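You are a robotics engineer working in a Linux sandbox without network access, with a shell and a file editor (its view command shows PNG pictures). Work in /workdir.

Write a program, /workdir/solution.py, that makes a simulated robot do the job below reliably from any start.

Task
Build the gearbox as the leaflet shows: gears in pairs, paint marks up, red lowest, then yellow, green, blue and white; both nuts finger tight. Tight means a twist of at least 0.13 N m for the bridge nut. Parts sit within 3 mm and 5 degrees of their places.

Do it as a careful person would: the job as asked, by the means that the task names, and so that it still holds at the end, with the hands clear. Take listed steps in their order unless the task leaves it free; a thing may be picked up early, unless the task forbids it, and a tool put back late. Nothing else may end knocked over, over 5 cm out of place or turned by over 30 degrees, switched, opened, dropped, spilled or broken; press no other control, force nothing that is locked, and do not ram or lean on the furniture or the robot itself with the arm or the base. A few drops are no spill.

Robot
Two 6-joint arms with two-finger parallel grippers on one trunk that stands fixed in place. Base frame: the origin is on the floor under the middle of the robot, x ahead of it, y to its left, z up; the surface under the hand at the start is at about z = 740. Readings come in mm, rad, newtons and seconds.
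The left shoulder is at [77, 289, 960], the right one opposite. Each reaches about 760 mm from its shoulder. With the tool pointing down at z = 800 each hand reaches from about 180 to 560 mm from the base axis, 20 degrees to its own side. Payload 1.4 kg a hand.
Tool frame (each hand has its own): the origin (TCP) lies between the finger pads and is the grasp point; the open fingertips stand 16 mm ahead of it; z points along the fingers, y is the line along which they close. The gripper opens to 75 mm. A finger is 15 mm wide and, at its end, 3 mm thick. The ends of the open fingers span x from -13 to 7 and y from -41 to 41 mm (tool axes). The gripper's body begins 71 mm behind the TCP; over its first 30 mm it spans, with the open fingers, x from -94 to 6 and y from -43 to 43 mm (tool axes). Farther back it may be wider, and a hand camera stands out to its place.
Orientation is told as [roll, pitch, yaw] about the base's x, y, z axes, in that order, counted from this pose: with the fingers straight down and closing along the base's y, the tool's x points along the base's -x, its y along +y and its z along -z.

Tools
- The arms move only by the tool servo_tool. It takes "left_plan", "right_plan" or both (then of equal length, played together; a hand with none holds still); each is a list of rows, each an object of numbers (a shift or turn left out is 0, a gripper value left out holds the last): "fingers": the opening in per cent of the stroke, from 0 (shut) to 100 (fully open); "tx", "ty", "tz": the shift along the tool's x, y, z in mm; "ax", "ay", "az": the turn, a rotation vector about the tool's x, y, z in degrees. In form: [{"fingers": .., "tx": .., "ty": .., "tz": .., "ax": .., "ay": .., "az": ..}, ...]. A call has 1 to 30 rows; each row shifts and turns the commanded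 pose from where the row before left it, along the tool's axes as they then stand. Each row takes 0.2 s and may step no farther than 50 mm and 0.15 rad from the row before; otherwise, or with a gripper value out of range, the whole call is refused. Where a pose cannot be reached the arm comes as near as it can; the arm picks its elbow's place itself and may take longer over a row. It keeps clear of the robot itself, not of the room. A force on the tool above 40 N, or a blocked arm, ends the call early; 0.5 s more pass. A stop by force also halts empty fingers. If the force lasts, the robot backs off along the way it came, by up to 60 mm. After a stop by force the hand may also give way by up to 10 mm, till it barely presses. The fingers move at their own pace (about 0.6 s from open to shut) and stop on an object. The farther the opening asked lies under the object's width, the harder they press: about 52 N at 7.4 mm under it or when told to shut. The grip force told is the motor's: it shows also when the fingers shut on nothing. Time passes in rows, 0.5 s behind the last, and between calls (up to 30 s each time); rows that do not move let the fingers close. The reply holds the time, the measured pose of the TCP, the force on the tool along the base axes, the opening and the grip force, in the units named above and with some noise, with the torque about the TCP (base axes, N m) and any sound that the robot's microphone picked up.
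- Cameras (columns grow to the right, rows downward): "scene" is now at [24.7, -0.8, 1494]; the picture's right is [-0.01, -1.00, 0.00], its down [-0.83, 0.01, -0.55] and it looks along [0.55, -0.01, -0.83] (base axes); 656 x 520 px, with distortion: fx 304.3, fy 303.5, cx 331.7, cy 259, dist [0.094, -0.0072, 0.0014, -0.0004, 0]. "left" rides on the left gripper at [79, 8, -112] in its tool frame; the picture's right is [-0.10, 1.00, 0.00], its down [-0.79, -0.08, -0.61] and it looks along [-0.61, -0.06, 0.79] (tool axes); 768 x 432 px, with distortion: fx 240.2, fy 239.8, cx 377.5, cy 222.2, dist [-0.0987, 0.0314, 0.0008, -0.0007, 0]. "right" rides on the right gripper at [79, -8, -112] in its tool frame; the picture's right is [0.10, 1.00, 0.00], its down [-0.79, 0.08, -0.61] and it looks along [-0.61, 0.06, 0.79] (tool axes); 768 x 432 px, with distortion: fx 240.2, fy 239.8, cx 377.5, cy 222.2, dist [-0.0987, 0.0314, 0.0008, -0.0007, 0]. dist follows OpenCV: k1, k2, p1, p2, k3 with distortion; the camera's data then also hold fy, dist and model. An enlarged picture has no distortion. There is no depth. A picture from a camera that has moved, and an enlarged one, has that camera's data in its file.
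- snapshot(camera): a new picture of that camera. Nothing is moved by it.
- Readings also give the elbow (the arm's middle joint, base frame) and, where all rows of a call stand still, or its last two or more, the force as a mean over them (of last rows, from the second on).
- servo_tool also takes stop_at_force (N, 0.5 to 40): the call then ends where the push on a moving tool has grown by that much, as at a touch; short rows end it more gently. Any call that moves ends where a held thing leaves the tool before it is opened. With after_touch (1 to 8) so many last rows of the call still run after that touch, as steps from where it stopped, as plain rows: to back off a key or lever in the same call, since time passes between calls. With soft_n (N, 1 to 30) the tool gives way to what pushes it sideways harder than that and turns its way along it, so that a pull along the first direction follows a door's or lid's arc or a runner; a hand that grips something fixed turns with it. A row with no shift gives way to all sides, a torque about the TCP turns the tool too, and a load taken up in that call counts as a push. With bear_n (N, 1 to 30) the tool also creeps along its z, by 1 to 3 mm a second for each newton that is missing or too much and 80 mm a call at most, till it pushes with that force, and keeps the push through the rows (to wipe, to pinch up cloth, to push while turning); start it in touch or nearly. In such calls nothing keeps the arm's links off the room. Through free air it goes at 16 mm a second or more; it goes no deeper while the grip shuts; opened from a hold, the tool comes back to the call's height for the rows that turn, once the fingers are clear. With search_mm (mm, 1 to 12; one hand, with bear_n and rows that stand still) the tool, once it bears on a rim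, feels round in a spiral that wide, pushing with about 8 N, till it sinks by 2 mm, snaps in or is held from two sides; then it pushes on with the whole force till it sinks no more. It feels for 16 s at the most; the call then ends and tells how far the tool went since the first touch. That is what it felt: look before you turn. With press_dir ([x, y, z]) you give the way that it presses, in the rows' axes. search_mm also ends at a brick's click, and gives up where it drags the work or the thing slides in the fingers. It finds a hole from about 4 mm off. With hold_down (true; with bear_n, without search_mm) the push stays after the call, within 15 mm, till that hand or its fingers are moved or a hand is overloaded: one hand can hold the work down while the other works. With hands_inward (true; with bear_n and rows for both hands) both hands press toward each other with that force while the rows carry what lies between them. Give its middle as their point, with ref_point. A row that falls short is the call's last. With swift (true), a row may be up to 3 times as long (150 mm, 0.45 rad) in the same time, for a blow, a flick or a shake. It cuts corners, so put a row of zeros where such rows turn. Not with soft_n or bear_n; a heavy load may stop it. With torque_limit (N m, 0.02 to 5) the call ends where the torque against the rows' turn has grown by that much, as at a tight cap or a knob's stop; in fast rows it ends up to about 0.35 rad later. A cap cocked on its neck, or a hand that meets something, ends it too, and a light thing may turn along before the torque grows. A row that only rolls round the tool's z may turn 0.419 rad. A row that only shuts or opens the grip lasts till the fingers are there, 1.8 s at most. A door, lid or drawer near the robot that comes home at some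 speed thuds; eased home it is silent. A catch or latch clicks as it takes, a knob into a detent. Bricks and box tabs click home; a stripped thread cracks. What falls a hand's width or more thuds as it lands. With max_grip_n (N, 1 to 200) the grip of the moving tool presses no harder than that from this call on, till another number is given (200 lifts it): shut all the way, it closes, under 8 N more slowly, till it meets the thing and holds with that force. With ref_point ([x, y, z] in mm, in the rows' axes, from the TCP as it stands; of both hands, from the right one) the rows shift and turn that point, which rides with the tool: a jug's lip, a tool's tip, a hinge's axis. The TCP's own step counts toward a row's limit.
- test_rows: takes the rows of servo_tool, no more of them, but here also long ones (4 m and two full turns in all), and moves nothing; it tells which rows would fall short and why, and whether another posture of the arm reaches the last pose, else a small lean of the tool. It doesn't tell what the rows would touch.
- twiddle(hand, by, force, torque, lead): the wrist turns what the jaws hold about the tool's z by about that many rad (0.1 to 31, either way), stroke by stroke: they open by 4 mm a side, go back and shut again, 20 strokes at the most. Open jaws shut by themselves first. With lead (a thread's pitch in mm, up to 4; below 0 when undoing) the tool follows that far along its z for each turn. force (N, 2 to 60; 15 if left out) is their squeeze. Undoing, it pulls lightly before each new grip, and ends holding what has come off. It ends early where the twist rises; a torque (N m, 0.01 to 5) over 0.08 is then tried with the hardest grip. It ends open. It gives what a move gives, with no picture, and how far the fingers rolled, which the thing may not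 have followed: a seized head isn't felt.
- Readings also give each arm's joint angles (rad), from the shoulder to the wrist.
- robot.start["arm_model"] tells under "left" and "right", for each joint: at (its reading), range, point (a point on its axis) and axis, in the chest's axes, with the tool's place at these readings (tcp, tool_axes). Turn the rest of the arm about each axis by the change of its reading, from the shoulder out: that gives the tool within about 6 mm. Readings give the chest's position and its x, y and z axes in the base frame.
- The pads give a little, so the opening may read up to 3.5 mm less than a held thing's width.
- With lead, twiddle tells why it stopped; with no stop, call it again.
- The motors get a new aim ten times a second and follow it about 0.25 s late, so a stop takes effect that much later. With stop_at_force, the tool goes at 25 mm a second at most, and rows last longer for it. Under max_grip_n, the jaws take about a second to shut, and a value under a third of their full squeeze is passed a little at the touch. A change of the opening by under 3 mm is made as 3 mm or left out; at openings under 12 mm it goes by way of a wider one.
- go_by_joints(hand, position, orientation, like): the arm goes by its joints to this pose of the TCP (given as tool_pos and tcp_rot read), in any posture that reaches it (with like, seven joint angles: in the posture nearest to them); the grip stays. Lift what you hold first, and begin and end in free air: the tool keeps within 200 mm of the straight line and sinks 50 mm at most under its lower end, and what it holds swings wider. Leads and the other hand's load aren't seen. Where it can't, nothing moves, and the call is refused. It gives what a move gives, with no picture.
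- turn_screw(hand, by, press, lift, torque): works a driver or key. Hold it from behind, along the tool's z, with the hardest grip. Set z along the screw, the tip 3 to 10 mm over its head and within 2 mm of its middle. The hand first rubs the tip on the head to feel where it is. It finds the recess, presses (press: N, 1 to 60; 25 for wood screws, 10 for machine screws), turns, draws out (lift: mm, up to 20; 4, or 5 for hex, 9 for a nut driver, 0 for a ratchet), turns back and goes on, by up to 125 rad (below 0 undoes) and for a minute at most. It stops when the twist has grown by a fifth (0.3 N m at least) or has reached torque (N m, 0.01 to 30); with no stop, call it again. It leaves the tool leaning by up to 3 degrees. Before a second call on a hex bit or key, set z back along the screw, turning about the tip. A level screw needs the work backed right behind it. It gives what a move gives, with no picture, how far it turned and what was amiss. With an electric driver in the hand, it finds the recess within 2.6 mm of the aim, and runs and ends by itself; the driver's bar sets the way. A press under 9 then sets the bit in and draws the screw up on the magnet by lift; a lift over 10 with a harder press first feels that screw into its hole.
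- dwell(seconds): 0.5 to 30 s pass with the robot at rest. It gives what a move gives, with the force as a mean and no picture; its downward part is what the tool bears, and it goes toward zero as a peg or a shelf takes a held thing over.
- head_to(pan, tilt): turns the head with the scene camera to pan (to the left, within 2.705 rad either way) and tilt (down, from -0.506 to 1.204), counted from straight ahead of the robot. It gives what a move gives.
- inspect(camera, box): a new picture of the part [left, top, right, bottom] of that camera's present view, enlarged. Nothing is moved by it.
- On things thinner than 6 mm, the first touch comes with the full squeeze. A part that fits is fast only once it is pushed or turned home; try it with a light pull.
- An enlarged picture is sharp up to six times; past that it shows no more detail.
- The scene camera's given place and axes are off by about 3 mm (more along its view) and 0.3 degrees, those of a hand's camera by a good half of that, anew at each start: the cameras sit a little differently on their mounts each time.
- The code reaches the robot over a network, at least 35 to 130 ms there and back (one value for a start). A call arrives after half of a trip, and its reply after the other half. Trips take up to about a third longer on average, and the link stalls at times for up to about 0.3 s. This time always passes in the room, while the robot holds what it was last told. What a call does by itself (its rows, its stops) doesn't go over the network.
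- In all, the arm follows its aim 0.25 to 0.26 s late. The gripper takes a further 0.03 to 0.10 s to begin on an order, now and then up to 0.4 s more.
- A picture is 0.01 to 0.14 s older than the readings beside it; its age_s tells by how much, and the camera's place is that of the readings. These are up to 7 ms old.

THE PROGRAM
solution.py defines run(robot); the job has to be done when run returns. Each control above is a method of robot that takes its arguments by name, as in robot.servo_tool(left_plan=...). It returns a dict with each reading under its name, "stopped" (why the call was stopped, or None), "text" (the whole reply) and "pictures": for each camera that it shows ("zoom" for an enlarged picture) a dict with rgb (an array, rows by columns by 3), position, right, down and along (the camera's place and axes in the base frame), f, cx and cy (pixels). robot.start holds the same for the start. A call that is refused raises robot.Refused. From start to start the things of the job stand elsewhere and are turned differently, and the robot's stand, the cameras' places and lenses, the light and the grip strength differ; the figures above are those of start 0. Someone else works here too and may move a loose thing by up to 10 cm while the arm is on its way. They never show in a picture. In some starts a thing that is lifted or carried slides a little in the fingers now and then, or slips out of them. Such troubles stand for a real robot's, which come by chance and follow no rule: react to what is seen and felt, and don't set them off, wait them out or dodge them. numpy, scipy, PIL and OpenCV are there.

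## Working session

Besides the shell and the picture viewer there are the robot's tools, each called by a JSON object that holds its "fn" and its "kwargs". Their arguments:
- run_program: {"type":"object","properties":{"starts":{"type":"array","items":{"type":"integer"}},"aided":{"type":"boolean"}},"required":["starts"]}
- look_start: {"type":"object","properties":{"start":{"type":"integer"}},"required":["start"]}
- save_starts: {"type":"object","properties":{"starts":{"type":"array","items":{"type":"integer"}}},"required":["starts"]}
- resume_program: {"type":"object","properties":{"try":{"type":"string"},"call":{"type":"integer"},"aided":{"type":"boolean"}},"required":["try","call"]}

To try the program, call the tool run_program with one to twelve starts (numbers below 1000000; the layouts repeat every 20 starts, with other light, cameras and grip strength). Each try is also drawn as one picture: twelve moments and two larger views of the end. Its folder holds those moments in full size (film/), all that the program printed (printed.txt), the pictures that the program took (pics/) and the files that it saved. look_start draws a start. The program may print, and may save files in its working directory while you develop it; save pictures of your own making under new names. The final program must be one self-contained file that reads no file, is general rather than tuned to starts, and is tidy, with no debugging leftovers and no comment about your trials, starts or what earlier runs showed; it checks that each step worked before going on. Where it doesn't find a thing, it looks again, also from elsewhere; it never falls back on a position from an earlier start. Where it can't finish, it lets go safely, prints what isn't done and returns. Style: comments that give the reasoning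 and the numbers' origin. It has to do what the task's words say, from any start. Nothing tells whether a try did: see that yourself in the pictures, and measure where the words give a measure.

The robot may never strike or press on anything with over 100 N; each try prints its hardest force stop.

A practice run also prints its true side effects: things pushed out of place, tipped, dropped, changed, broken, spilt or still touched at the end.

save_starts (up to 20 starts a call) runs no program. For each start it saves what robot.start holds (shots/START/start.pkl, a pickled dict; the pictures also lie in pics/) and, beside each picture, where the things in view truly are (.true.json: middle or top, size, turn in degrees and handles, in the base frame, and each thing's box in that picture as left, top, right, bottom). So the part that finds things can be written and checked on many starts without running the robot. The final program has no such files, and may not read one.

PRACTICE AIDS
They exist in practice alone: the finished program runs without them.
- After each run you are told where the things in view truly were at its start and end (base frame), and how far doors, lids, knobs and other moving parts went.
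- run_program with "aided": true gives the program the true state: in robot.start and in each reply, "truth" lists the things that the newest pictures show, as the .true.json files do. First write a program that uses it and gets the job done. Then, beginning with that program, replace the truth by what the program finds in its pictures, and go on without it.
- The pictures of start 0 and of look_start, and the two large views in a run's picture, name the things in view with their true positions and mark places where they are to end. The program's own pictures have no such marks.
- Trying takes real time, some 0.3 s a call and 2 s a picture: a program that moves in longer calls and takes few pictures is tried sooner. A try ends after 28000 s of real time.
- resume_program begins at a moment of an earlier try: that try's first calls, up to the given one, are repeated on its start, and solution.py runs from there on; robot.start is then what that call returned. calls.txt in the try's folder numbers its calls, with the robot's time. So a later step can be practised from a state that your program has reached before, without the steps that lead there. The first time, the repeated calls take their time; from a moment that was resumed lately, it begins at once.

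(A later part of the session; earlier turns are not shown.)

```bash
cd /workdir && wc -l src/* && ls && cat build.py && cat dev.py
```

```text
   150 src/10_geometry.py
    67 src/20_kinematics.py
    53 src/25_arm.py
   194 src/27_motion.py
   129 src/30_calibration.py
   256 src/40_fitting.py
   178 src/45_parts.py
   102 src/50_survey.py
    95 src/52_fallen.py
   106 src/55_room.py
   232 src/60_bench.py
   271 src/65_handling.py
   156 src/67_righting.py
   133 src/70_steps.py
   125 src/75_nuts.py
   107 src/90_job.py
  2354 total
KEEP
ba.pkl
ba.py
base.py
build.py
cal18.pkl
cps.py
dev.py
e0.py
e1.py
e10.py
e11.py
e12.py
e13.py
e14.py
e15.py
e16.py
e17.py
e18.py
e19.py
e2.py
e20.py
e21.py
e22.py
e23.py
e24.py
e25.py
e26.py
e27.py
e28.py
e29.py
e3.py
e4.py
e5.py
e6.py
e7.py
e8.py
e9.py
ed.py
fake.py
finder.py
fitk.py
kin.py
kin_body.txt
lg.sh
lib.py
meas.pkl
mont.py
off.py
p1.py
p2.py
p3.py
p4.py
p5.py
p6.py
pics
plot.py
reach.py
runs
sfm.py
shots
showloc.py
showlog.py
solution.py
src
src_v1
src_v2
src_v3
start0
stats.py
t1.py
t10.py
t11.py
t12.py
t13.py
t14.py
t15.py
t16.py
t17.py
t18.py
t19.py
t2.py
t20.py
t21.py
t22.py
t23.py
t24.py
t25.py
t26.py
t27.py
t28.py
t29.py
t3.py
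t30.py
t31.py
t32.py
t33.py
t34.py
t35.py
t36.py
t37.py
t38.py
t39.py
t4.py
t40.py
t41.py
t42.py
t43.py
t44.py
t45.py
t46.py
t47.py
t48.py
t49.py
t5.py
t50.py
t51.py
t6.py
t7.py
t8.py
t9.py
t_m.py
t_m2.py
tracks.pkl
vis.py
import sys,glob
def lib(upto=99):
    return ''.join(open(f).read() for f in sorted(glob.glob('/workdir/src/*.py')) if int(f.split('/')[-1][:2])<=upto)
if __name__=='__main__':
    open('/workdir/lib.py','w').write(lib())
    if len(sys.argv)>1: open('/workdir/solution.py','w').write(lib()+'\n'+open('/workdir/dev.py').read()+'\n'+open(sys.argv[1]).read())
import pickle, time, os
def save(name,obj): pickle.dump(obj,open(name+'.pkl','wb'))
np.set_printoptions(precision=2,suppress=True,linewidth=170)
def dump_arms(arms):
    return {a.name:{k:v for k,v in a.__dict__.items() if k not in('robot',)} for a in arms}
def load_arms(robot,d):
    out=[]
    for h in ('left','right'):
        a=Arm.__new__(Arm);a.__dict__.update(d[h]);a.robot=robot;a.read(robot.start) if h+'_tool_pos' in robot.start else None;out.append(a)
    return out
import io
class _P(pickle.Pickler):
    def persistent_id(s,o):
        if type(o).__name__=='Robot' or type(o).__name__=='Spy': return 'robot'
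    def reducer_override(s,o):
        if isinstance(o,type) or not (type(o).__name__ in globals() and globals()[type(o).__name__] is type(o)) or type(o).__module__.split('.')[0] in('numpy','scipy'): return NotImplemented
        d=dict(o.__dict__)
        if type(o).__name__=='View': d.pop('image')
        return (dict,(),None,None,iter([('__cls__',type(o).__name__),('d',d)]))
def save(name,obj):
    with open(name+'.pkl','wb') as f: _P(f).dump(obj)
def restore(path,robot=None):
    u=pickle.Unpickler(open(path,'rb'));u.persistent_load=lambda i:robot;memo={}
    def conv(o):
        if id(o) in memo: return memo[id(o)]
        if isinstance(o,dict) and '__cls__' in o:
            c=globals()[o['__cls__']];n=c.__new__(c);memo[id(o)]=n
            n.__dict__.update({k:conv(v) for k,v in o['d'].items()})
            if o['__cls__']=='View': n.image=n.rgb.astype(np.float32)
            return n
        if isinstance(o,dict): return {k:conv(v) for k,v in o.items()}
        if isinstance(o,(list,tuple)): return type(o)(conv(v) for v in o)
        return o
    o=u.load();return conv(o)
def cube(c,r): return np.array(c)+r*np.array([[i,j,k] for i in(-1,1) for j in(-1,1) for k in(-1,1)])
def overlay(v,items,s=1.0,text=''):
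    im=v.rgb[...,::-1].copy()
    for shape,pose in items:
        for u in visible_edges(shape,v,pose.p,pose.R)[1]: cv2.circle(im,tuple(np.int32(np.round(u*16))),16,(255,0,255),-1,cv2.LINE_AA,4)
    if s!=1: im=cv2.resize(im,None,fx=s,fy=s,interpolation=cv2.INTER_AREA)
    cv2.putText(im,text,(3,14),0,0.5,(0,255,0));return im
def rim_misses(shape,v,pose):
    out=[]
    for rim in shape.rims:
        one=Shape([rim],shape.tubes,silhouettes=False);P,u,n,f=visible_edges(one,v,pose.p,pose.R)
        if len(P)<8: out.append(np.nan);continue
        m,c=nearest_edges(v,u,n,f,max(.4*v.scale(pose.p),1.3))
        ctr=pose.point([0,sum(rim[3:]),rim[1]]);k=np.sum((v.project(P+0.01*unit(P-ctr))-u)*n,1)/0.01
        w=c*k*k;out.append(np.sum(c*k*m)/w.sum())
    return np.array(out)

_N=[0]
def note(*a):
    with open('log.txt','a') as f: print(*a,file=f)
_observe=observe
def observe(arm,shape,prior,turns=((0,0,0),)):
    pose,view=_observe(arm,shape,prior,turns);_N[0]+=1
    os.makedirs('obs',exist_ok=True)
    cv2.imwrite('obs/%03d.jpg'%_N[0],overlay(view,[(shape,pose)],0.5,'%d %.2f'%(_N[0],pose.support)))
    if os.path.exists('/workdir/KEEP'): save('obs/%03d'%_N[0],(shape,prior,turns,view,pose))
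    note('  obs',_N[0],'%.2f'%pose.support,pose.p,'d',pose.p-prior.p,np.degrees(turn_of(pose.R)),'t %.0f'%arm.reply['clock'])
    return pose,view
def st(a,t=''): note('  ',t,'err',a.p-a.goal[0],'rot',np.degrees(turn_of(a.R@a.goal[1].T)),'F',a.force,'gap',a.gap)
def checkpoint(bench,name):
    t=bench.robot.dwell(seconds=0.5)['clock']
    if name=='cp': name='cp%d'%t
    save(name,bench);note('checkpoint',name)
def trace():
    old=Arm.play
    def play(a,rows,**o):
        try: old(a,rows,**o)
        finally:
            extra=[l for l in a.reply['text'].split('\n') if not l.startswith(('right_','left_','chest','head','clock'))]
            note('     play',len(rows),'q',np.round(a.posture.q,2),'bias',np.round(1e3*a.bias),'err',a.p-a.goal[0],'F',a.force,a.gap,extra)
    Arm.play=play

def carry_on(robot,path,first,trouble=False):
    b=refresh(restore(path,robot))
    for a in b.arms: a.read(robot.start)
    if b.reference is None and not trouble: b.reference=scene_tiles(robot,1,2)
    if trouble: recover(b,b.kit.order[first])
    work(b,first)

def resume(robot,path):
    b=refresh(restore(path,robot))
    for a in b.arms: a.read(robot.start)
    return b
def drop(b,part,where,yaw,lean,roll=0.0):
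    """dev: takes a part and lets it fall with the hand turned so"""
    if part is b.kit.bridge:
        arm,way,l,skew=plan_bridge(b,b.seat(part));pick(b,arm,part,lambda pose:bar_grip(pose,way,l,skew),35,opening=skew_opening(skew));R=turn(yaw*UP)@arm.goal[1]@turn(vec(roll,lean,0))
    else:
        arm,Rp,R=plan(b,part,part.pose.p,(HOVER,0))
        if roll: Rp=max((approach(arm,part,l,b.cylinders(part)) for l in (0.7,0.6)),key=lambda a:a[0]>1)[1]
        pick(b,arm,part,upright_grip(part,Rp),lift=45)
        R=tool_axes(arm.bearing_of(where)+yaw,lean)@turn(vec(0,0,roll))
    b.travel(arm,where+60*UP,R@turn(vec(0,0,-roll)));arm.go(where+60*UP,R);arm.go(where,R)
    arm.held=None;arm.posture.load=0.0;part.forget()
    arm.set_fingers(75);arm.go(arm.p+60*UP);arm.go(arm.goal[0],R@turn(vec(0,0,-roll)))
    b.park(arm)

_L=[0];_T=[None]
def located(part,view,area,viewpoint,value):
    _L[0]+=1;os.makedirs('loc',exist_ok=True)
    pose=part.pose
    note('locate',_L[0],part.name,np.round(area),viewpoint,'%.2f'%value,pose and pose.point(part.centre),pose and 'tilt %.0f'%np.degrees(np.arccos(pose.axis[2])))
    save('loc/%03d'%_L[0],(part.name,view,area,_T[0]))
    cv2.imwrite('loc/%03d.jpg'%_L[0],overlay(view,[(part.whole,pose)] if pose else [],1,'%d %s %.2f'%(_L[0],part.name,value)))
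def refresh(b):
    """dev: an old checkpoint's state in the present classes"""
    K=Kit()
    for new,old in zip(K.parts,b.kit.parts): new.pose,new.placed,new.last_seen=old.pose,old.placed,getattr(old,'last_seen',None)
    for new,old in zip(K.parts,b.kit.parts): new.first_seen=getattr(old,'first_seen',None)
    if hasattr(b,'cups'):
        for p,c in zip(K.shafts,b.cups): p.first_seen=vec(*c[:2],MAT+SHAFT_LENGTH)
        for p,c in zip(K.rings,b.spots): p.first_seen=c+p.height*UP
        del b.cups
    b.kit=K;b.reference=getattr(b,'reference',None);b.dev=[]
    return b

def practise(b,first,last,drops):
    """dev: the job from first to last, letting these parts fall once: index -> (where, yaw, lean, roll)"""
    global build
    real=build
    def build(bench,part):
        k=bench.kit.order.index(part)
        if k>last: raise SystemExit
        if k in drops:
            bench.survey();where,*rest=drops.pop(k);drop(bench,part,vec(*where),*rest)
            t=bench.robot.snapshot(camera='scene').get('truth') or []
            t=t['things'] if isinstance(t,dict) else t
            note('DROPPED',[(x['name'],x['centre'],x['tilt']) for x in t if x.get('tilt',0)>2 and x['centre'][2]<830])
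            raise Trouble('dropped')
        real(bench,part)
    try: work(b,first)
    except SystemExit: pass

def truth_of(robot):
    t=robot.snapshot(camera='scene').get('truth') or []
    _T[0]=t['things'] if isinstance(t,dict) else t;return _T[0]
def juggle(b,part,count,seed,zs=(940,1000),leans=(1.4,1.7)):
    """dev: lets a part fall again and again, and takes it up each time"""
    rng=np.random.default_rng(seed)
    for k in range(count+1):
        note('== juggle',part.name,k,'%.0f'%time.process_time());checkpoint(b,'cp')
        try:
            b.survey()
            if not part.pose: note('LOST');b.kit.order.remove(part);return
            if k==count: return
            target=vec(400,0,940)
            arm,R=fetch(b,part,target,(35,0),45)
            b.travel(arm,*arm.held.tool_for(vec(430,arm.side*230,1000),R))
            for _ in range(200):
                where=vec(rng.uniform(430,500),arm.side*rng.uniform(200,270),rng.uniform(*zs));R=tool_axes(arm.bearing_of(where)+rng.uniform(-.3,.3),rng.uniform(*leans))
                if clearance(arm,[(where,R)],75,*b.around(arm))>10: break
            b.travel(arm,where,R);arm.held=None;arm.posture.load=0.0;part.forget()
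            arm.set_fingers(75);arm.go(arm.p+30*UP);b.park(arm)
            note('DROPPED',[(x['name'],x['centre'],x['tilt']) for x in truth_of(b.robot) if x.get('tilt',0)>2 and x['centre'][2]<830])
        except Trouble as t:
            note('TROUBLE',t)
            for a in b.arms: withdraw(b,a)
            part.forget()
```

```bash
cd /workdir && cat src/10_geometry.py src/20_kinematics.py src/25_arm.py src/27_motion.py
```

```text
from contextlib import suppress
from copy import copy
from functools import lru_cache
from itertools import combinations_with_replacement, product

import cv2
import numpy as np
import scipy.sparse as sparse
from scipy.sparse.csgraph import connected_components
from scipy.spatial.distance import cdist
from scipy.spatial.transform import Rotation

# ------------------------------------------------------------------------------------------------
# Geometry.  Lengths are in mm, angles in rad, everything in the base frame unless said otherwise.
# ------------------------------------------------------------------------------------------------
UP = np.array([0.0, 0.0, 1.0])
TOOL_DOWN = np.diag([-1.0, 1.0, -1.0])      # the pose from which roll, pitch and yaw are counted


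class Trouble(Exception):
    """A step did not work; the text says what is amiss."""


def vec(*values):
    return np.array(values, float)


def norm(v):
    return float(np.linalg.norm(v))


def unit(v):
    return v / np.maximum(np.linalg.norm(v, axis=-1, keepdims=True), 1e-12)


def wrap(angle, period=2 * np.pi):
    return (angle + period / 2) % period - period / 2


def turn(rotvec):
    return cv2.Rodrigues(np.asarray(rotvec, float))[0]


def turn_of(matrix):
    return Rotation.from_matrix(matrix).as_rotvec()


def squared_up(matrix):
    """The rotation nearest to a matrix whose entries were rounded."""
    u, _, vt = np.linalg.svd(matrix)
    return u @ vt


def cross_matrix(v):
    return np.cross(np.eye(3), v[..., None, :])


def tool_axes(yaw, lean):
    """Tool axes with a level closing line, the fingers leaning forward from straight down."""
    return turn(yaw * UP) @ turn(vec(0, -lean, 0)) @ TOOL_DOWN


def swing(a, b):
    """The shortest rotation that takes the unit vector a to b."""
    axis = np.cross(a, b)
    return turn(unit(axis) * np.arctan2(norm(axis), a @ b))


def yaw_of(R):
    """How far axes with a level y are turned about the upright."""
    return np.arctan2(-R[0, 1], R[1, 1])


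def heading(angle):
    """Level unit vectors at these angles from the base's x."""
    angle = np.asarray(angle, float)
    return np.stack([np.cos(angle), np.sin(angle), np.zeros_like(angle)], -1)


def rigid_fit(a, b):
    """The shift and turn that bring the points a nearest to the points b."""
    a, b = np.array(a), np.array(b)
    R = Rotation.align_vectors(b - b.mean(0), a - a.mean(0))[0].as_matrix()
    return b.mean(0) - R @ a.mean(0), R


def at_height(point, z):
    return vec(point[0], point[1], z)


def sample(image, pixels):
    """An image's channels at these pixels, interpolated."""
    flat = np.asarray(pixels, np.float32).reshape(-1, 2)
    grid = np.resize(flat, (len(flat) // 1024 + 1, 1024, 2))     # remap wants short rows
    values = cv2.remap(image, grid, None, cv2.INTER_LINEAR, borderMode=cv2.BORDER_REPLICATE)
    return values.reshape(-1, image.shape[2])[:len(flat)].reshape(*np.shape(pixels)[:-1], image.shape[2])


class View:
    """A picture with its camera: R's columns are the picture's right, down and along."""

    def __init__(self, picture):
        self.rgb = picture["rgb"]
        self.image = self.rgb.astype(np.float32)
        self.size = vec(self.rgb.shape[1], self.rgb.shape[0])
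        self.pos = np.array(picture["position"], float)
        self.R = squared_up(np.array([picture["right"], picture["down"], picture["along"]]).T)
        self.f = vec(picture["f"], picture.get("fy", picture["f"]))
        self.centre = vec(picture["cx"], picture["cy"]) - 0.5     # told from the pixel's corner
        self.dist = picture.get("dist")
        self.hand = None     # for a hand's camera: the tool's place and axes, its gap, what it holds

    def distort(self, xy):
        if self.dist is None:
            return xy
        k1, k2, p1, p2, k3 = self.dist
        x, y = xy[..., 0], xy[..., 1]
        r2 = x * x + y * y
        gain = 1 + r2 * (k1 + r2 * (k2 + r2 * k3))
        return np.stack([x * gain + 2 * p1 * x * y + p2 * (r2 + 2 * x * x),
                         y * gain + p1 * (r2 + 2 * y * y) + 2 * p2 * x * y], -1)

    def project(self, points):
        local = (np.asarray(points, float) - self.pos) @ self.R
        # The clip keeps points beside or behind the camera out of the picture.
        xy = np.clip(local[..., :2] / np.maximum(local[..., 2:], 1e-3), -2.5, 2.5)
        return self.distort(xy) * self.f + self.centre

    def bearings(self, pixels):
        """Unit rays through these pixels of an enlarged picture, in the camera's axes."""
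        xy = (np.asarray(pixels, float) - self.centre) / self.f
        return unit(np.concatenate([xy, np.ones_like(xy[..., :1])], -1))

    def on_plane(self, pixels, z):
        rays = self.bearings(pixels) @ self.R.T
        return self.pos + rays * ((z - self.pos[2]) / rays[..., 2:])

    def inside(self, pixels, margin=1.0):
        return np.all((pixels >= margin) & (pixels <= self.size - 1 - margin), -1)

    def scale(self, point):
        """Pixels per mm at a point."""
        return self.f[0] / max((point - self.pos) @ self.R[:, 2], 1.0)

    def sample(self, pixels):
        return sample(self.image, pixels)

    def colours(self, points):
        return self.sample(self.project(points))


# ------------------------------------------------------------------------------------------------
# The arm's kinematics, and how its true pose differs from what the motors tell.
# ------------------------------------------------------------------------------------------------
class Chain:
    """The six moving joints of one arm, from robot.start["arm_model"]."""

    def __init__(self, model, chest):
        self.moving = [i for i, (low, high) in enumerate(model["range"]) if high > low]
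        self.q0 = np.array(model["at"])[self.moving]
        self.limits = np.array(model["range"])[self.moving]
        self.points = np.array(model["point"])[self.moving] + chest
        self.axes = unit(np.array(model["axis"])[self.moving])
        self.tcp = np.array(model["tcp"]) + chest
        self.R = squared_up(np.array(model["tool_axes"]).T)

    def moved(self, shift, R):
        """The same chain, turned about the origin and shifted."""
        chain = copy(self)
        chain.points, chain.axes = shift + self.points @ R.T, self.axes @ R.T
        chain.tcp, chain.R = shift + R @ self.tcp, R @ self.R
        return chain

    def frames(self, q):
        """The tool's position and axes, and a point and the axis of each joint."""
        R, t, points, axes = np.eye(3), np.zeros(3), [], []
        for point, axis, angle in zip(self.points, self.axes, q - self.q0):
            points.append(R @ point + t)
            axes.append(R @ axis)
            step = turn(axis * angle)
            t, R = t + R @ (point - step @ point), R @ step
        return R @ self.tcp + t, R @ self.R, np.array(points), np.array(axes)

    def pose(self, q):
        return self.frames(q)[:2]

    def jacobian(self, q, point=None):
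        """Shift of the TCP (or of a point that rides with it) and turn, per rad of each joint."""
        tcp, _, points, axes = self.frames(q)
        return np.vstack([np.cross(axes, (tcp if point is None else point) - points).T, axes.T])

    def solve(self, p, R, q):
        """Joint angles for a pose by damped least squares, and by how much they miss it."""
        weight = np.repeat([1.0, 200.0], 3)      # a turn counts by what it moves the wrist
        for _ in range(30):
            now, axes = self.pose(q)
            miss = weight * np.r_[p - now, turn_of(R @ axes.T)]
            if norm(miss) < 0.005:
                break
            J = weight[:, None] * self.jacobian(q)
            step = np.linalg.solve(J.T @ J + 25 * np.eye(6), J.T @ miss)
            q = np.clip(q + step * min(1, 0.3 / np.abs(step).max()), *self.limits.T)
        return q, norm(miss)

    def gravity(self, q, load=0.0):
        """The torque (N m) of the links' weight, and of a load (kg) at the TCP, on each joint."""
        tcp, _, points, axes = self.frames(q)
        # Rough masses of upper arm, forearm, the two wrist links and the gripper of a light arm.
        masses = [(1, 1.3, (points[1] + points[2]) / 2), (2, 1.0, (points[2] + points[3]) / 2),
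                  (3, 0.45, points[4]), (4, 0.4, points[5]), (5, 0.7, (points[5] + tcp) / 2),
                  (5, load, tcp)]
        torque = np.zeros(6)
        for last, mass, centre in masses:
            lever = np.cross(centre - points[:last + 1], -UP)
            torque[:last + 1] += 9.81e-3 * mass * np.sum(axes[:last + 1] * lever, 1)
        return torque

STROKE = 75.0                # the gripper's full opening
# An arm's errors, with how large each may be before any picture is taken: six joint offsets (the
# tool is told to be off by 2 to 6 degrees), the camera's shift and turn on its mount (told: 1.7 mm
# and 0.17 degrees), the give of joints 2 to 5 under their load, in rad per N m, and the play of
# joint 1, which bears no weight, so that its link trails the motor.
ERROR_SPREAD = np.r_[np.radians([3, 2, 2, 3, 3, 4]), [1.7] * 3, [0.003] * 3,
                     3e-4, 3e-4, 3e-3, 3e-3, 1.2e-3]
ERROR_GUESS = np.r_[np.zeros(12), 4e-4, 3e-4, 4e-3, 4e-3, 2.4e-3]
# What the model leaves unexplained in each joint from one posture to the next.
JOINT_SCATTER = np.radians([0.06, 0.04, 0.04, 0.05, 0.07, 0.07])


class Posture:
    """Motor angles, where link 1 lies in its play (-1 to 1), and the load (kg) in the hand."""

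    def __init__(self, q, slack=0.0, load=0.0):
        self.q, self.slack, self.load = q, slack, load


class ArmModel:
    """Turns motor angles into the true pose of the tool and of its camera, and back."""

    def __init__(self, name, start):
        self.name = name
        self.chain = Chain(start["arm_model"][name], np.round(start["chest position"]))
        self.links = self.chain      # `chain` is what the robot reckons with, `links` the true one
        self.errors = ERROR_GUESS.copy()
        self.lens = View(start["pictures"][name])
        p, R = self.chain.tcp, self.chain.R
        self.mount = R.T @ (self.lens.pos - p), R.T @ self.lens.R

    def deviation(self, posture):
        """Link angles minus motor angles."""
        give = np.r_[0, self.errors[12:16], 0] * self.chain.gravity(posture.q, posture.load)
        return self.errors[:6] + give + np.r_[posture.slack * self.errors[16], np.zeros(5)]

    def tool_pose(self, posture):
        return self.links.pose(posture.q + self.deviation(posture))

    def true_mount(self):
        return self.mount[0] + self.errors[6:9], turn(self.errors[9:12]) @ self.mount[1]

    def camera_pose(self, posture):
        (p, R), (shift, axes) = self.tool_pose(posture), self.true_mount()
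        return p + R @ shift, R @ axes

    def error_effects(self, posture):
        """How each of the errors shifts and turns the camera."""
        q = posture.q + self.deviation(posture)
        by_joint = self.links.jacobian(q, self.camera_pose(posture)[0])
        by_load = by_joint * self.chain.gravity(posture.q, posture.load)
        return np.hstack([by_joint, np.kron(np.eye(2), self.links.pose(q)[1]), by_load[:, 1:5],
                          by_joint[:, :1] * posture.slack])

# ------------------------------------------------------------------------------------------------
# Moving an arm to true poses.
# ------------------------------------------------------------------------------------------------
# How far each motor's aim must lead for the joint to slip, from hysteresis loops of small steps.
STICTION = vec(0.0035, 0.010, 0.006, 0.005, 0.004, 0.004)
SOFTNESS = 1 / vec(80, 80, 80, 9, 9, 10)     # rad that a motor yields per N m, from weighed loads
PARK = vec(270, 450, 1000)      # of the left hand: out of the scene camera's view of the mat
ELBOW_OUT = vec(0.3, 0.6, 1.2, 1.0, 1.57, 0.0)      # an ordinary working posture, to solve from


def eased(count):
    """Fractions of a way for so many rows, gentle at both ends."""
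    t = np.arange(1, count + 1) / count
    return t if count < 4 else (t + t * t * (3 - 2 * t) * 2) / 3


def paced(first, aims):
    """The aims with more put between them, so that none of the four joints that carry the hand turns
    fast, least of all near the end, where the soft arm would swing on."""
    path = np.array([first, *aims])
    steps = np.abs(np.diff(path[:, :4], axis=0)).max(1)
    counts = (steps / np.minimum(0.12, 0.04 + 0.4 * (steps.sum() - steps.cumsum()))).astype(int) + 1
    return [aim for a, b, count in zip(path, path[1:], counts) for aim in np.linspace(a, b, count + 1)[1:]]


class Arm(ArmModel):
    def __init__(self, robot, name):
        super().__init__(name, robot.start)
        self.robot = robot
        self.side = 1 if name == "left" else -1
        self.parking = PARK * [1, self.side, 1], tool_axes(0, 0.3)
        self.posture = Posture(self.chain.q0)
        self.bias = np.zeros(6)          # added to the motors' aims, against unforeseen shortfalls
        self.held, self.still = None, False
        self.read(robot.start)
        # The pose that the robot was last sent to, which it does not tell, and the true pose meant.
        self.command, self.goal = self.chain.pose(self.posture.q), (self.p, self.R)

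    # -- readings
    def read(self, reply):
        """Takes in a reply.  Its joint angles are rounded to 0.1 degree; the TCP refines them."""
        value = lambda key: np.array(reply[f"{self.name}_{key}"], float)
        q = value("joint angles")[self.chain.moving]
        p, R = self.chain.pose(q)
        told = Rotation.from_euler("xyz", value("tcp_rot")).as_matrix() @ TOOL_DOWN
        weight = np.r_[[1 / 0.05] * 3, [1 / 6e-4] * 9]
        J = np.vstack([self.chain.jacobian(q), np.eye(6)])
        miss = np.r_[value("tool_pos") - p, turn_of(told @ R.T), np.zeros(6)]
        self.moved_to(q + np.linalg.lstsq(weight[:, None] * J, weight * miss, rcond=None)[0])
        self.gap, self.force = float(value("finger_gap")), value("ft_force")
        self.torque, self.reply = value("torque"), reply

    def moved_to(self, q):
        slack = self.posture.slack - (q[0] - self.posture.q[0]) / max(self.errors[16], 1e-4)
        self.posture = Posture(q, np.clip(slack, -1, 1), self.posture.load)
        self.p, self.R = self.tool_pose(self.posture)

    def rest(self):
        """Waits till the arm has stopped swinging."""
        for _ in range(6):
            if self.still:
                break
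            before = self.p
            self.read(self.robot.dwell(seconds=0.5))
            self.still = norm(self.p - before) < 0.5
            if not self.still: note('still moving', self.p - before)  # DEV

    def look(self, points=None):
        """A picture, free of distortion, of the part of the view that holds these points (or of
        all of it), with the camera where it truly is."""
        self.rest()
        self.lens.pos, self.lens.R = self.camera_pose(self.posture)
        view = View(self.robot.inspect(camera=self.name, box=box_round(self.lens, points))["pictures"]["zoom"])
        view.pos, view.R, view.hand = self.lens.pos, self.lens.R, (self.p, self.R, self.gap, self.held)
        return view

    def sees(self, point):
        """Whether a point lies in the picture of this hand's camera, clear of its rim."""
        self.lens.pos, self.lens.R = self.camera_pose(self.posture)
        return self.lens.inside(self.lens.project(point), 15)

    # -- planning
    def links_for(self, p, R, near=None, bend=0.7):
        """Link angles for a true pose, or None where a joint comes near its limit or the elbow is
        bent less than `bend`; at 0.7 the arm has 14 mm of reach to spare."""
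        q, miss = self.links.solve(p, R, ELBOW_OUT if near is None else near)
        low, high = self.chain.limits.T + self.errors[:6]
        return q if miss < 0.2 and q[2] > bend and np.all((q > low + 0.04) & (q < high - 0.04)) else None

    def ease(self, p, R):
        """How far the joints stay from their limits in a true pose; 0 out of reach."""
        q = self.links_for(p, R)
        return 0.0 if q is None else min(np.abs(q[:, None] - self.chain.limits).min(), q[2] - 0.5)

    def poses_to(self, p, R, step, start=None):
        """Poses along a straight line from the last goal, about `step` apart."""
        p0, R0 = self.goal if start is None else start
        spin = turn_of(R @ R0.T)
        count = max(1, int(np.ceil(max(norm(p - p0) / step, norm(spin) / 0.08))))
        return [(p0 + t * (p - p0), turn(t * spin) @ R0) for t in eased(count)]

    def aims_for(self, poses):
        """Motor aims that bring the tool through these true poses, with friction, play and load
        allowed for.  A joint that need not move is aimed where it is, so that friction holds it."""
        aims, way, slack, motors = [], np.zeros(6), self.posture.slack, self.posture.q
        links = passed = motors + self.deviation(self.posture)
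        for p, R in poses:
            links = self.links.solve(p, R, links)[0]
            moves = np.abs(links - passed) > 6e-4
            way, passed = np.where(moves, np.sign(links - passed), way), np.where(moves, links, passed)
            slack = -way[0] if way[0] else slack
            motors = links - self.deviation(Posture(motors, slack, self.posture.load))
            burden = self.chain.gravity(motors, self.posture.load) - self.chain.gravity(motors)
            aims.append(motors + way * STICTION - burden * SOFTNESS + self.bias)
        self.goal, self.expected = poses[-1], motors
        return paced(self.posture.q, aims)

    def rows_for(self, aims, opening=None):
        """servo_tool rows that take the command through these motor aims.  The robot rounds a row to
        0.1 mm and 0.01 degrees, so each row makes up for the rounding of the one before."""
        rows, (p, R) = [], self.command
        for to, axes in map(self.chain.pose, aims):
            for left in range(int(max(norm(to - p) / 48, norm(turn_of(R.T @ axes)) / 0.145)) + 1, 0, -1):
                shift = np.round(R.T @ (to - p) / left, 1)
                spin = np.round(np.degrees(turn_of(R.T @ axes)) / left, 2)
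                rows.append(dict(zip(("tx", "ty", "tz", "ax", "ay", "az"), map(float, (*shift, *spin)))))
                p, R = p + R @ shift, R @ turn(np.radians(spin))
        self.command = p, R
        if opening is not None:
            rows[0]["fingers"] = float(np.clip(100 * opening / STROKE, 0, 100))
        return rows

    # -- moving
    def call(self, tool, **arguments):
        """Runs one of the robot's moves.  One that is cut short leaves the command where the arm is."""
        self.still = False
        try:
            self.read(tool(**arguments))
            why = self.reply["stopped"]
        except self.robot.Refused as refusal:
            why = str(refusal)
        if why:
            self.command, self.goal = self.chain.pose(self.posture.q), (self.p, self.R)
            raise Trouble(f"the {self.name} arm was stopped: {why}")

    def play(self, rows, **options):
        for first in range(0, len(rows), 30):
            self.call(self.robot.servo_tool, **{self.name + "_plan": rows[first:first + 30]}, **options)

    def follow(self, poses, opening=None, learn=0.0, **options):
        """Goes through the poses, and stands for two rows, so that the reading is of an arm at rest.
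        In free air, `learn` feeds what it fell short into the bias."""
        self.play(self.rows_for(self.aims_for(poses), opening) + [{"tz": 0.0}] * 2, **options)
        self.bias = np.clip(self.bias + learn * (self.expected - self.posture.q), -0.04, 0.04)

    def go(self, p, R=None, step=25.0, opening=None, learn=0.0):
        self.follow(self.poses_to(p, self.goal[1] if R is None else R, step), opening, learn)

    def settle(self, tolerance):
        """Goes at the last goal again, a few times at most, till the TCP is that near to it."""
        for _ in range(4):
            if norm(self.p - self.goal[0]) < tolerance:
                break
            note('settle', self.p - self.goal[0])  # DEV
            self.go(*self.goal, learn=0.6)

    def set_fingers(self, opening):
        self.play([{"fingers": 100 * min(opening / STROKE, 1.0)}])

    def bearing_of(self, point):
        """The yaw at which the tool faces away from the shoulder at this point."""
        x, y, _ = point - self.links.points[0]
        return np.arctan2(y, x)

    def anchor(self):
        """Goes to the parking pose by the joints, which puts the motors' command at a known place."""
        (p, R), angles = self.parking, self.reply[f"{self.name}_joint angles"]
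        orientation = Rotation.from_matrix(R @ TOOL_DOWN).as_euler("xyz")
        self.call(self.robot.go_by_joints, hand=self.name, position=p.tolist(), orientation=orientation.tolist(),
                  like=list(angles))
        self.command, self.goal, self.bias = (p, R), (self.p, self.R), np.zeros(6)


def box_round(view, points):
    """The box for an enlarged picture that holds these points: sharp up to six times."""
    if points is None:
        return [0, 0, *map(int, view.size)]
    pixels = np.clip(view.project(points).reshape(-1, 2), 0, view.size)
    low, high = pixels.min(0), pixels.max(0)
    half = np.minimum(np.maximum((high - low) / 2, view.size / 12), view.size / 2)
    middle = np.clip((low + high) / 2, half, view.size - half)
    return [int(x) for x in np.r_[middle - half, middle + half]]
```

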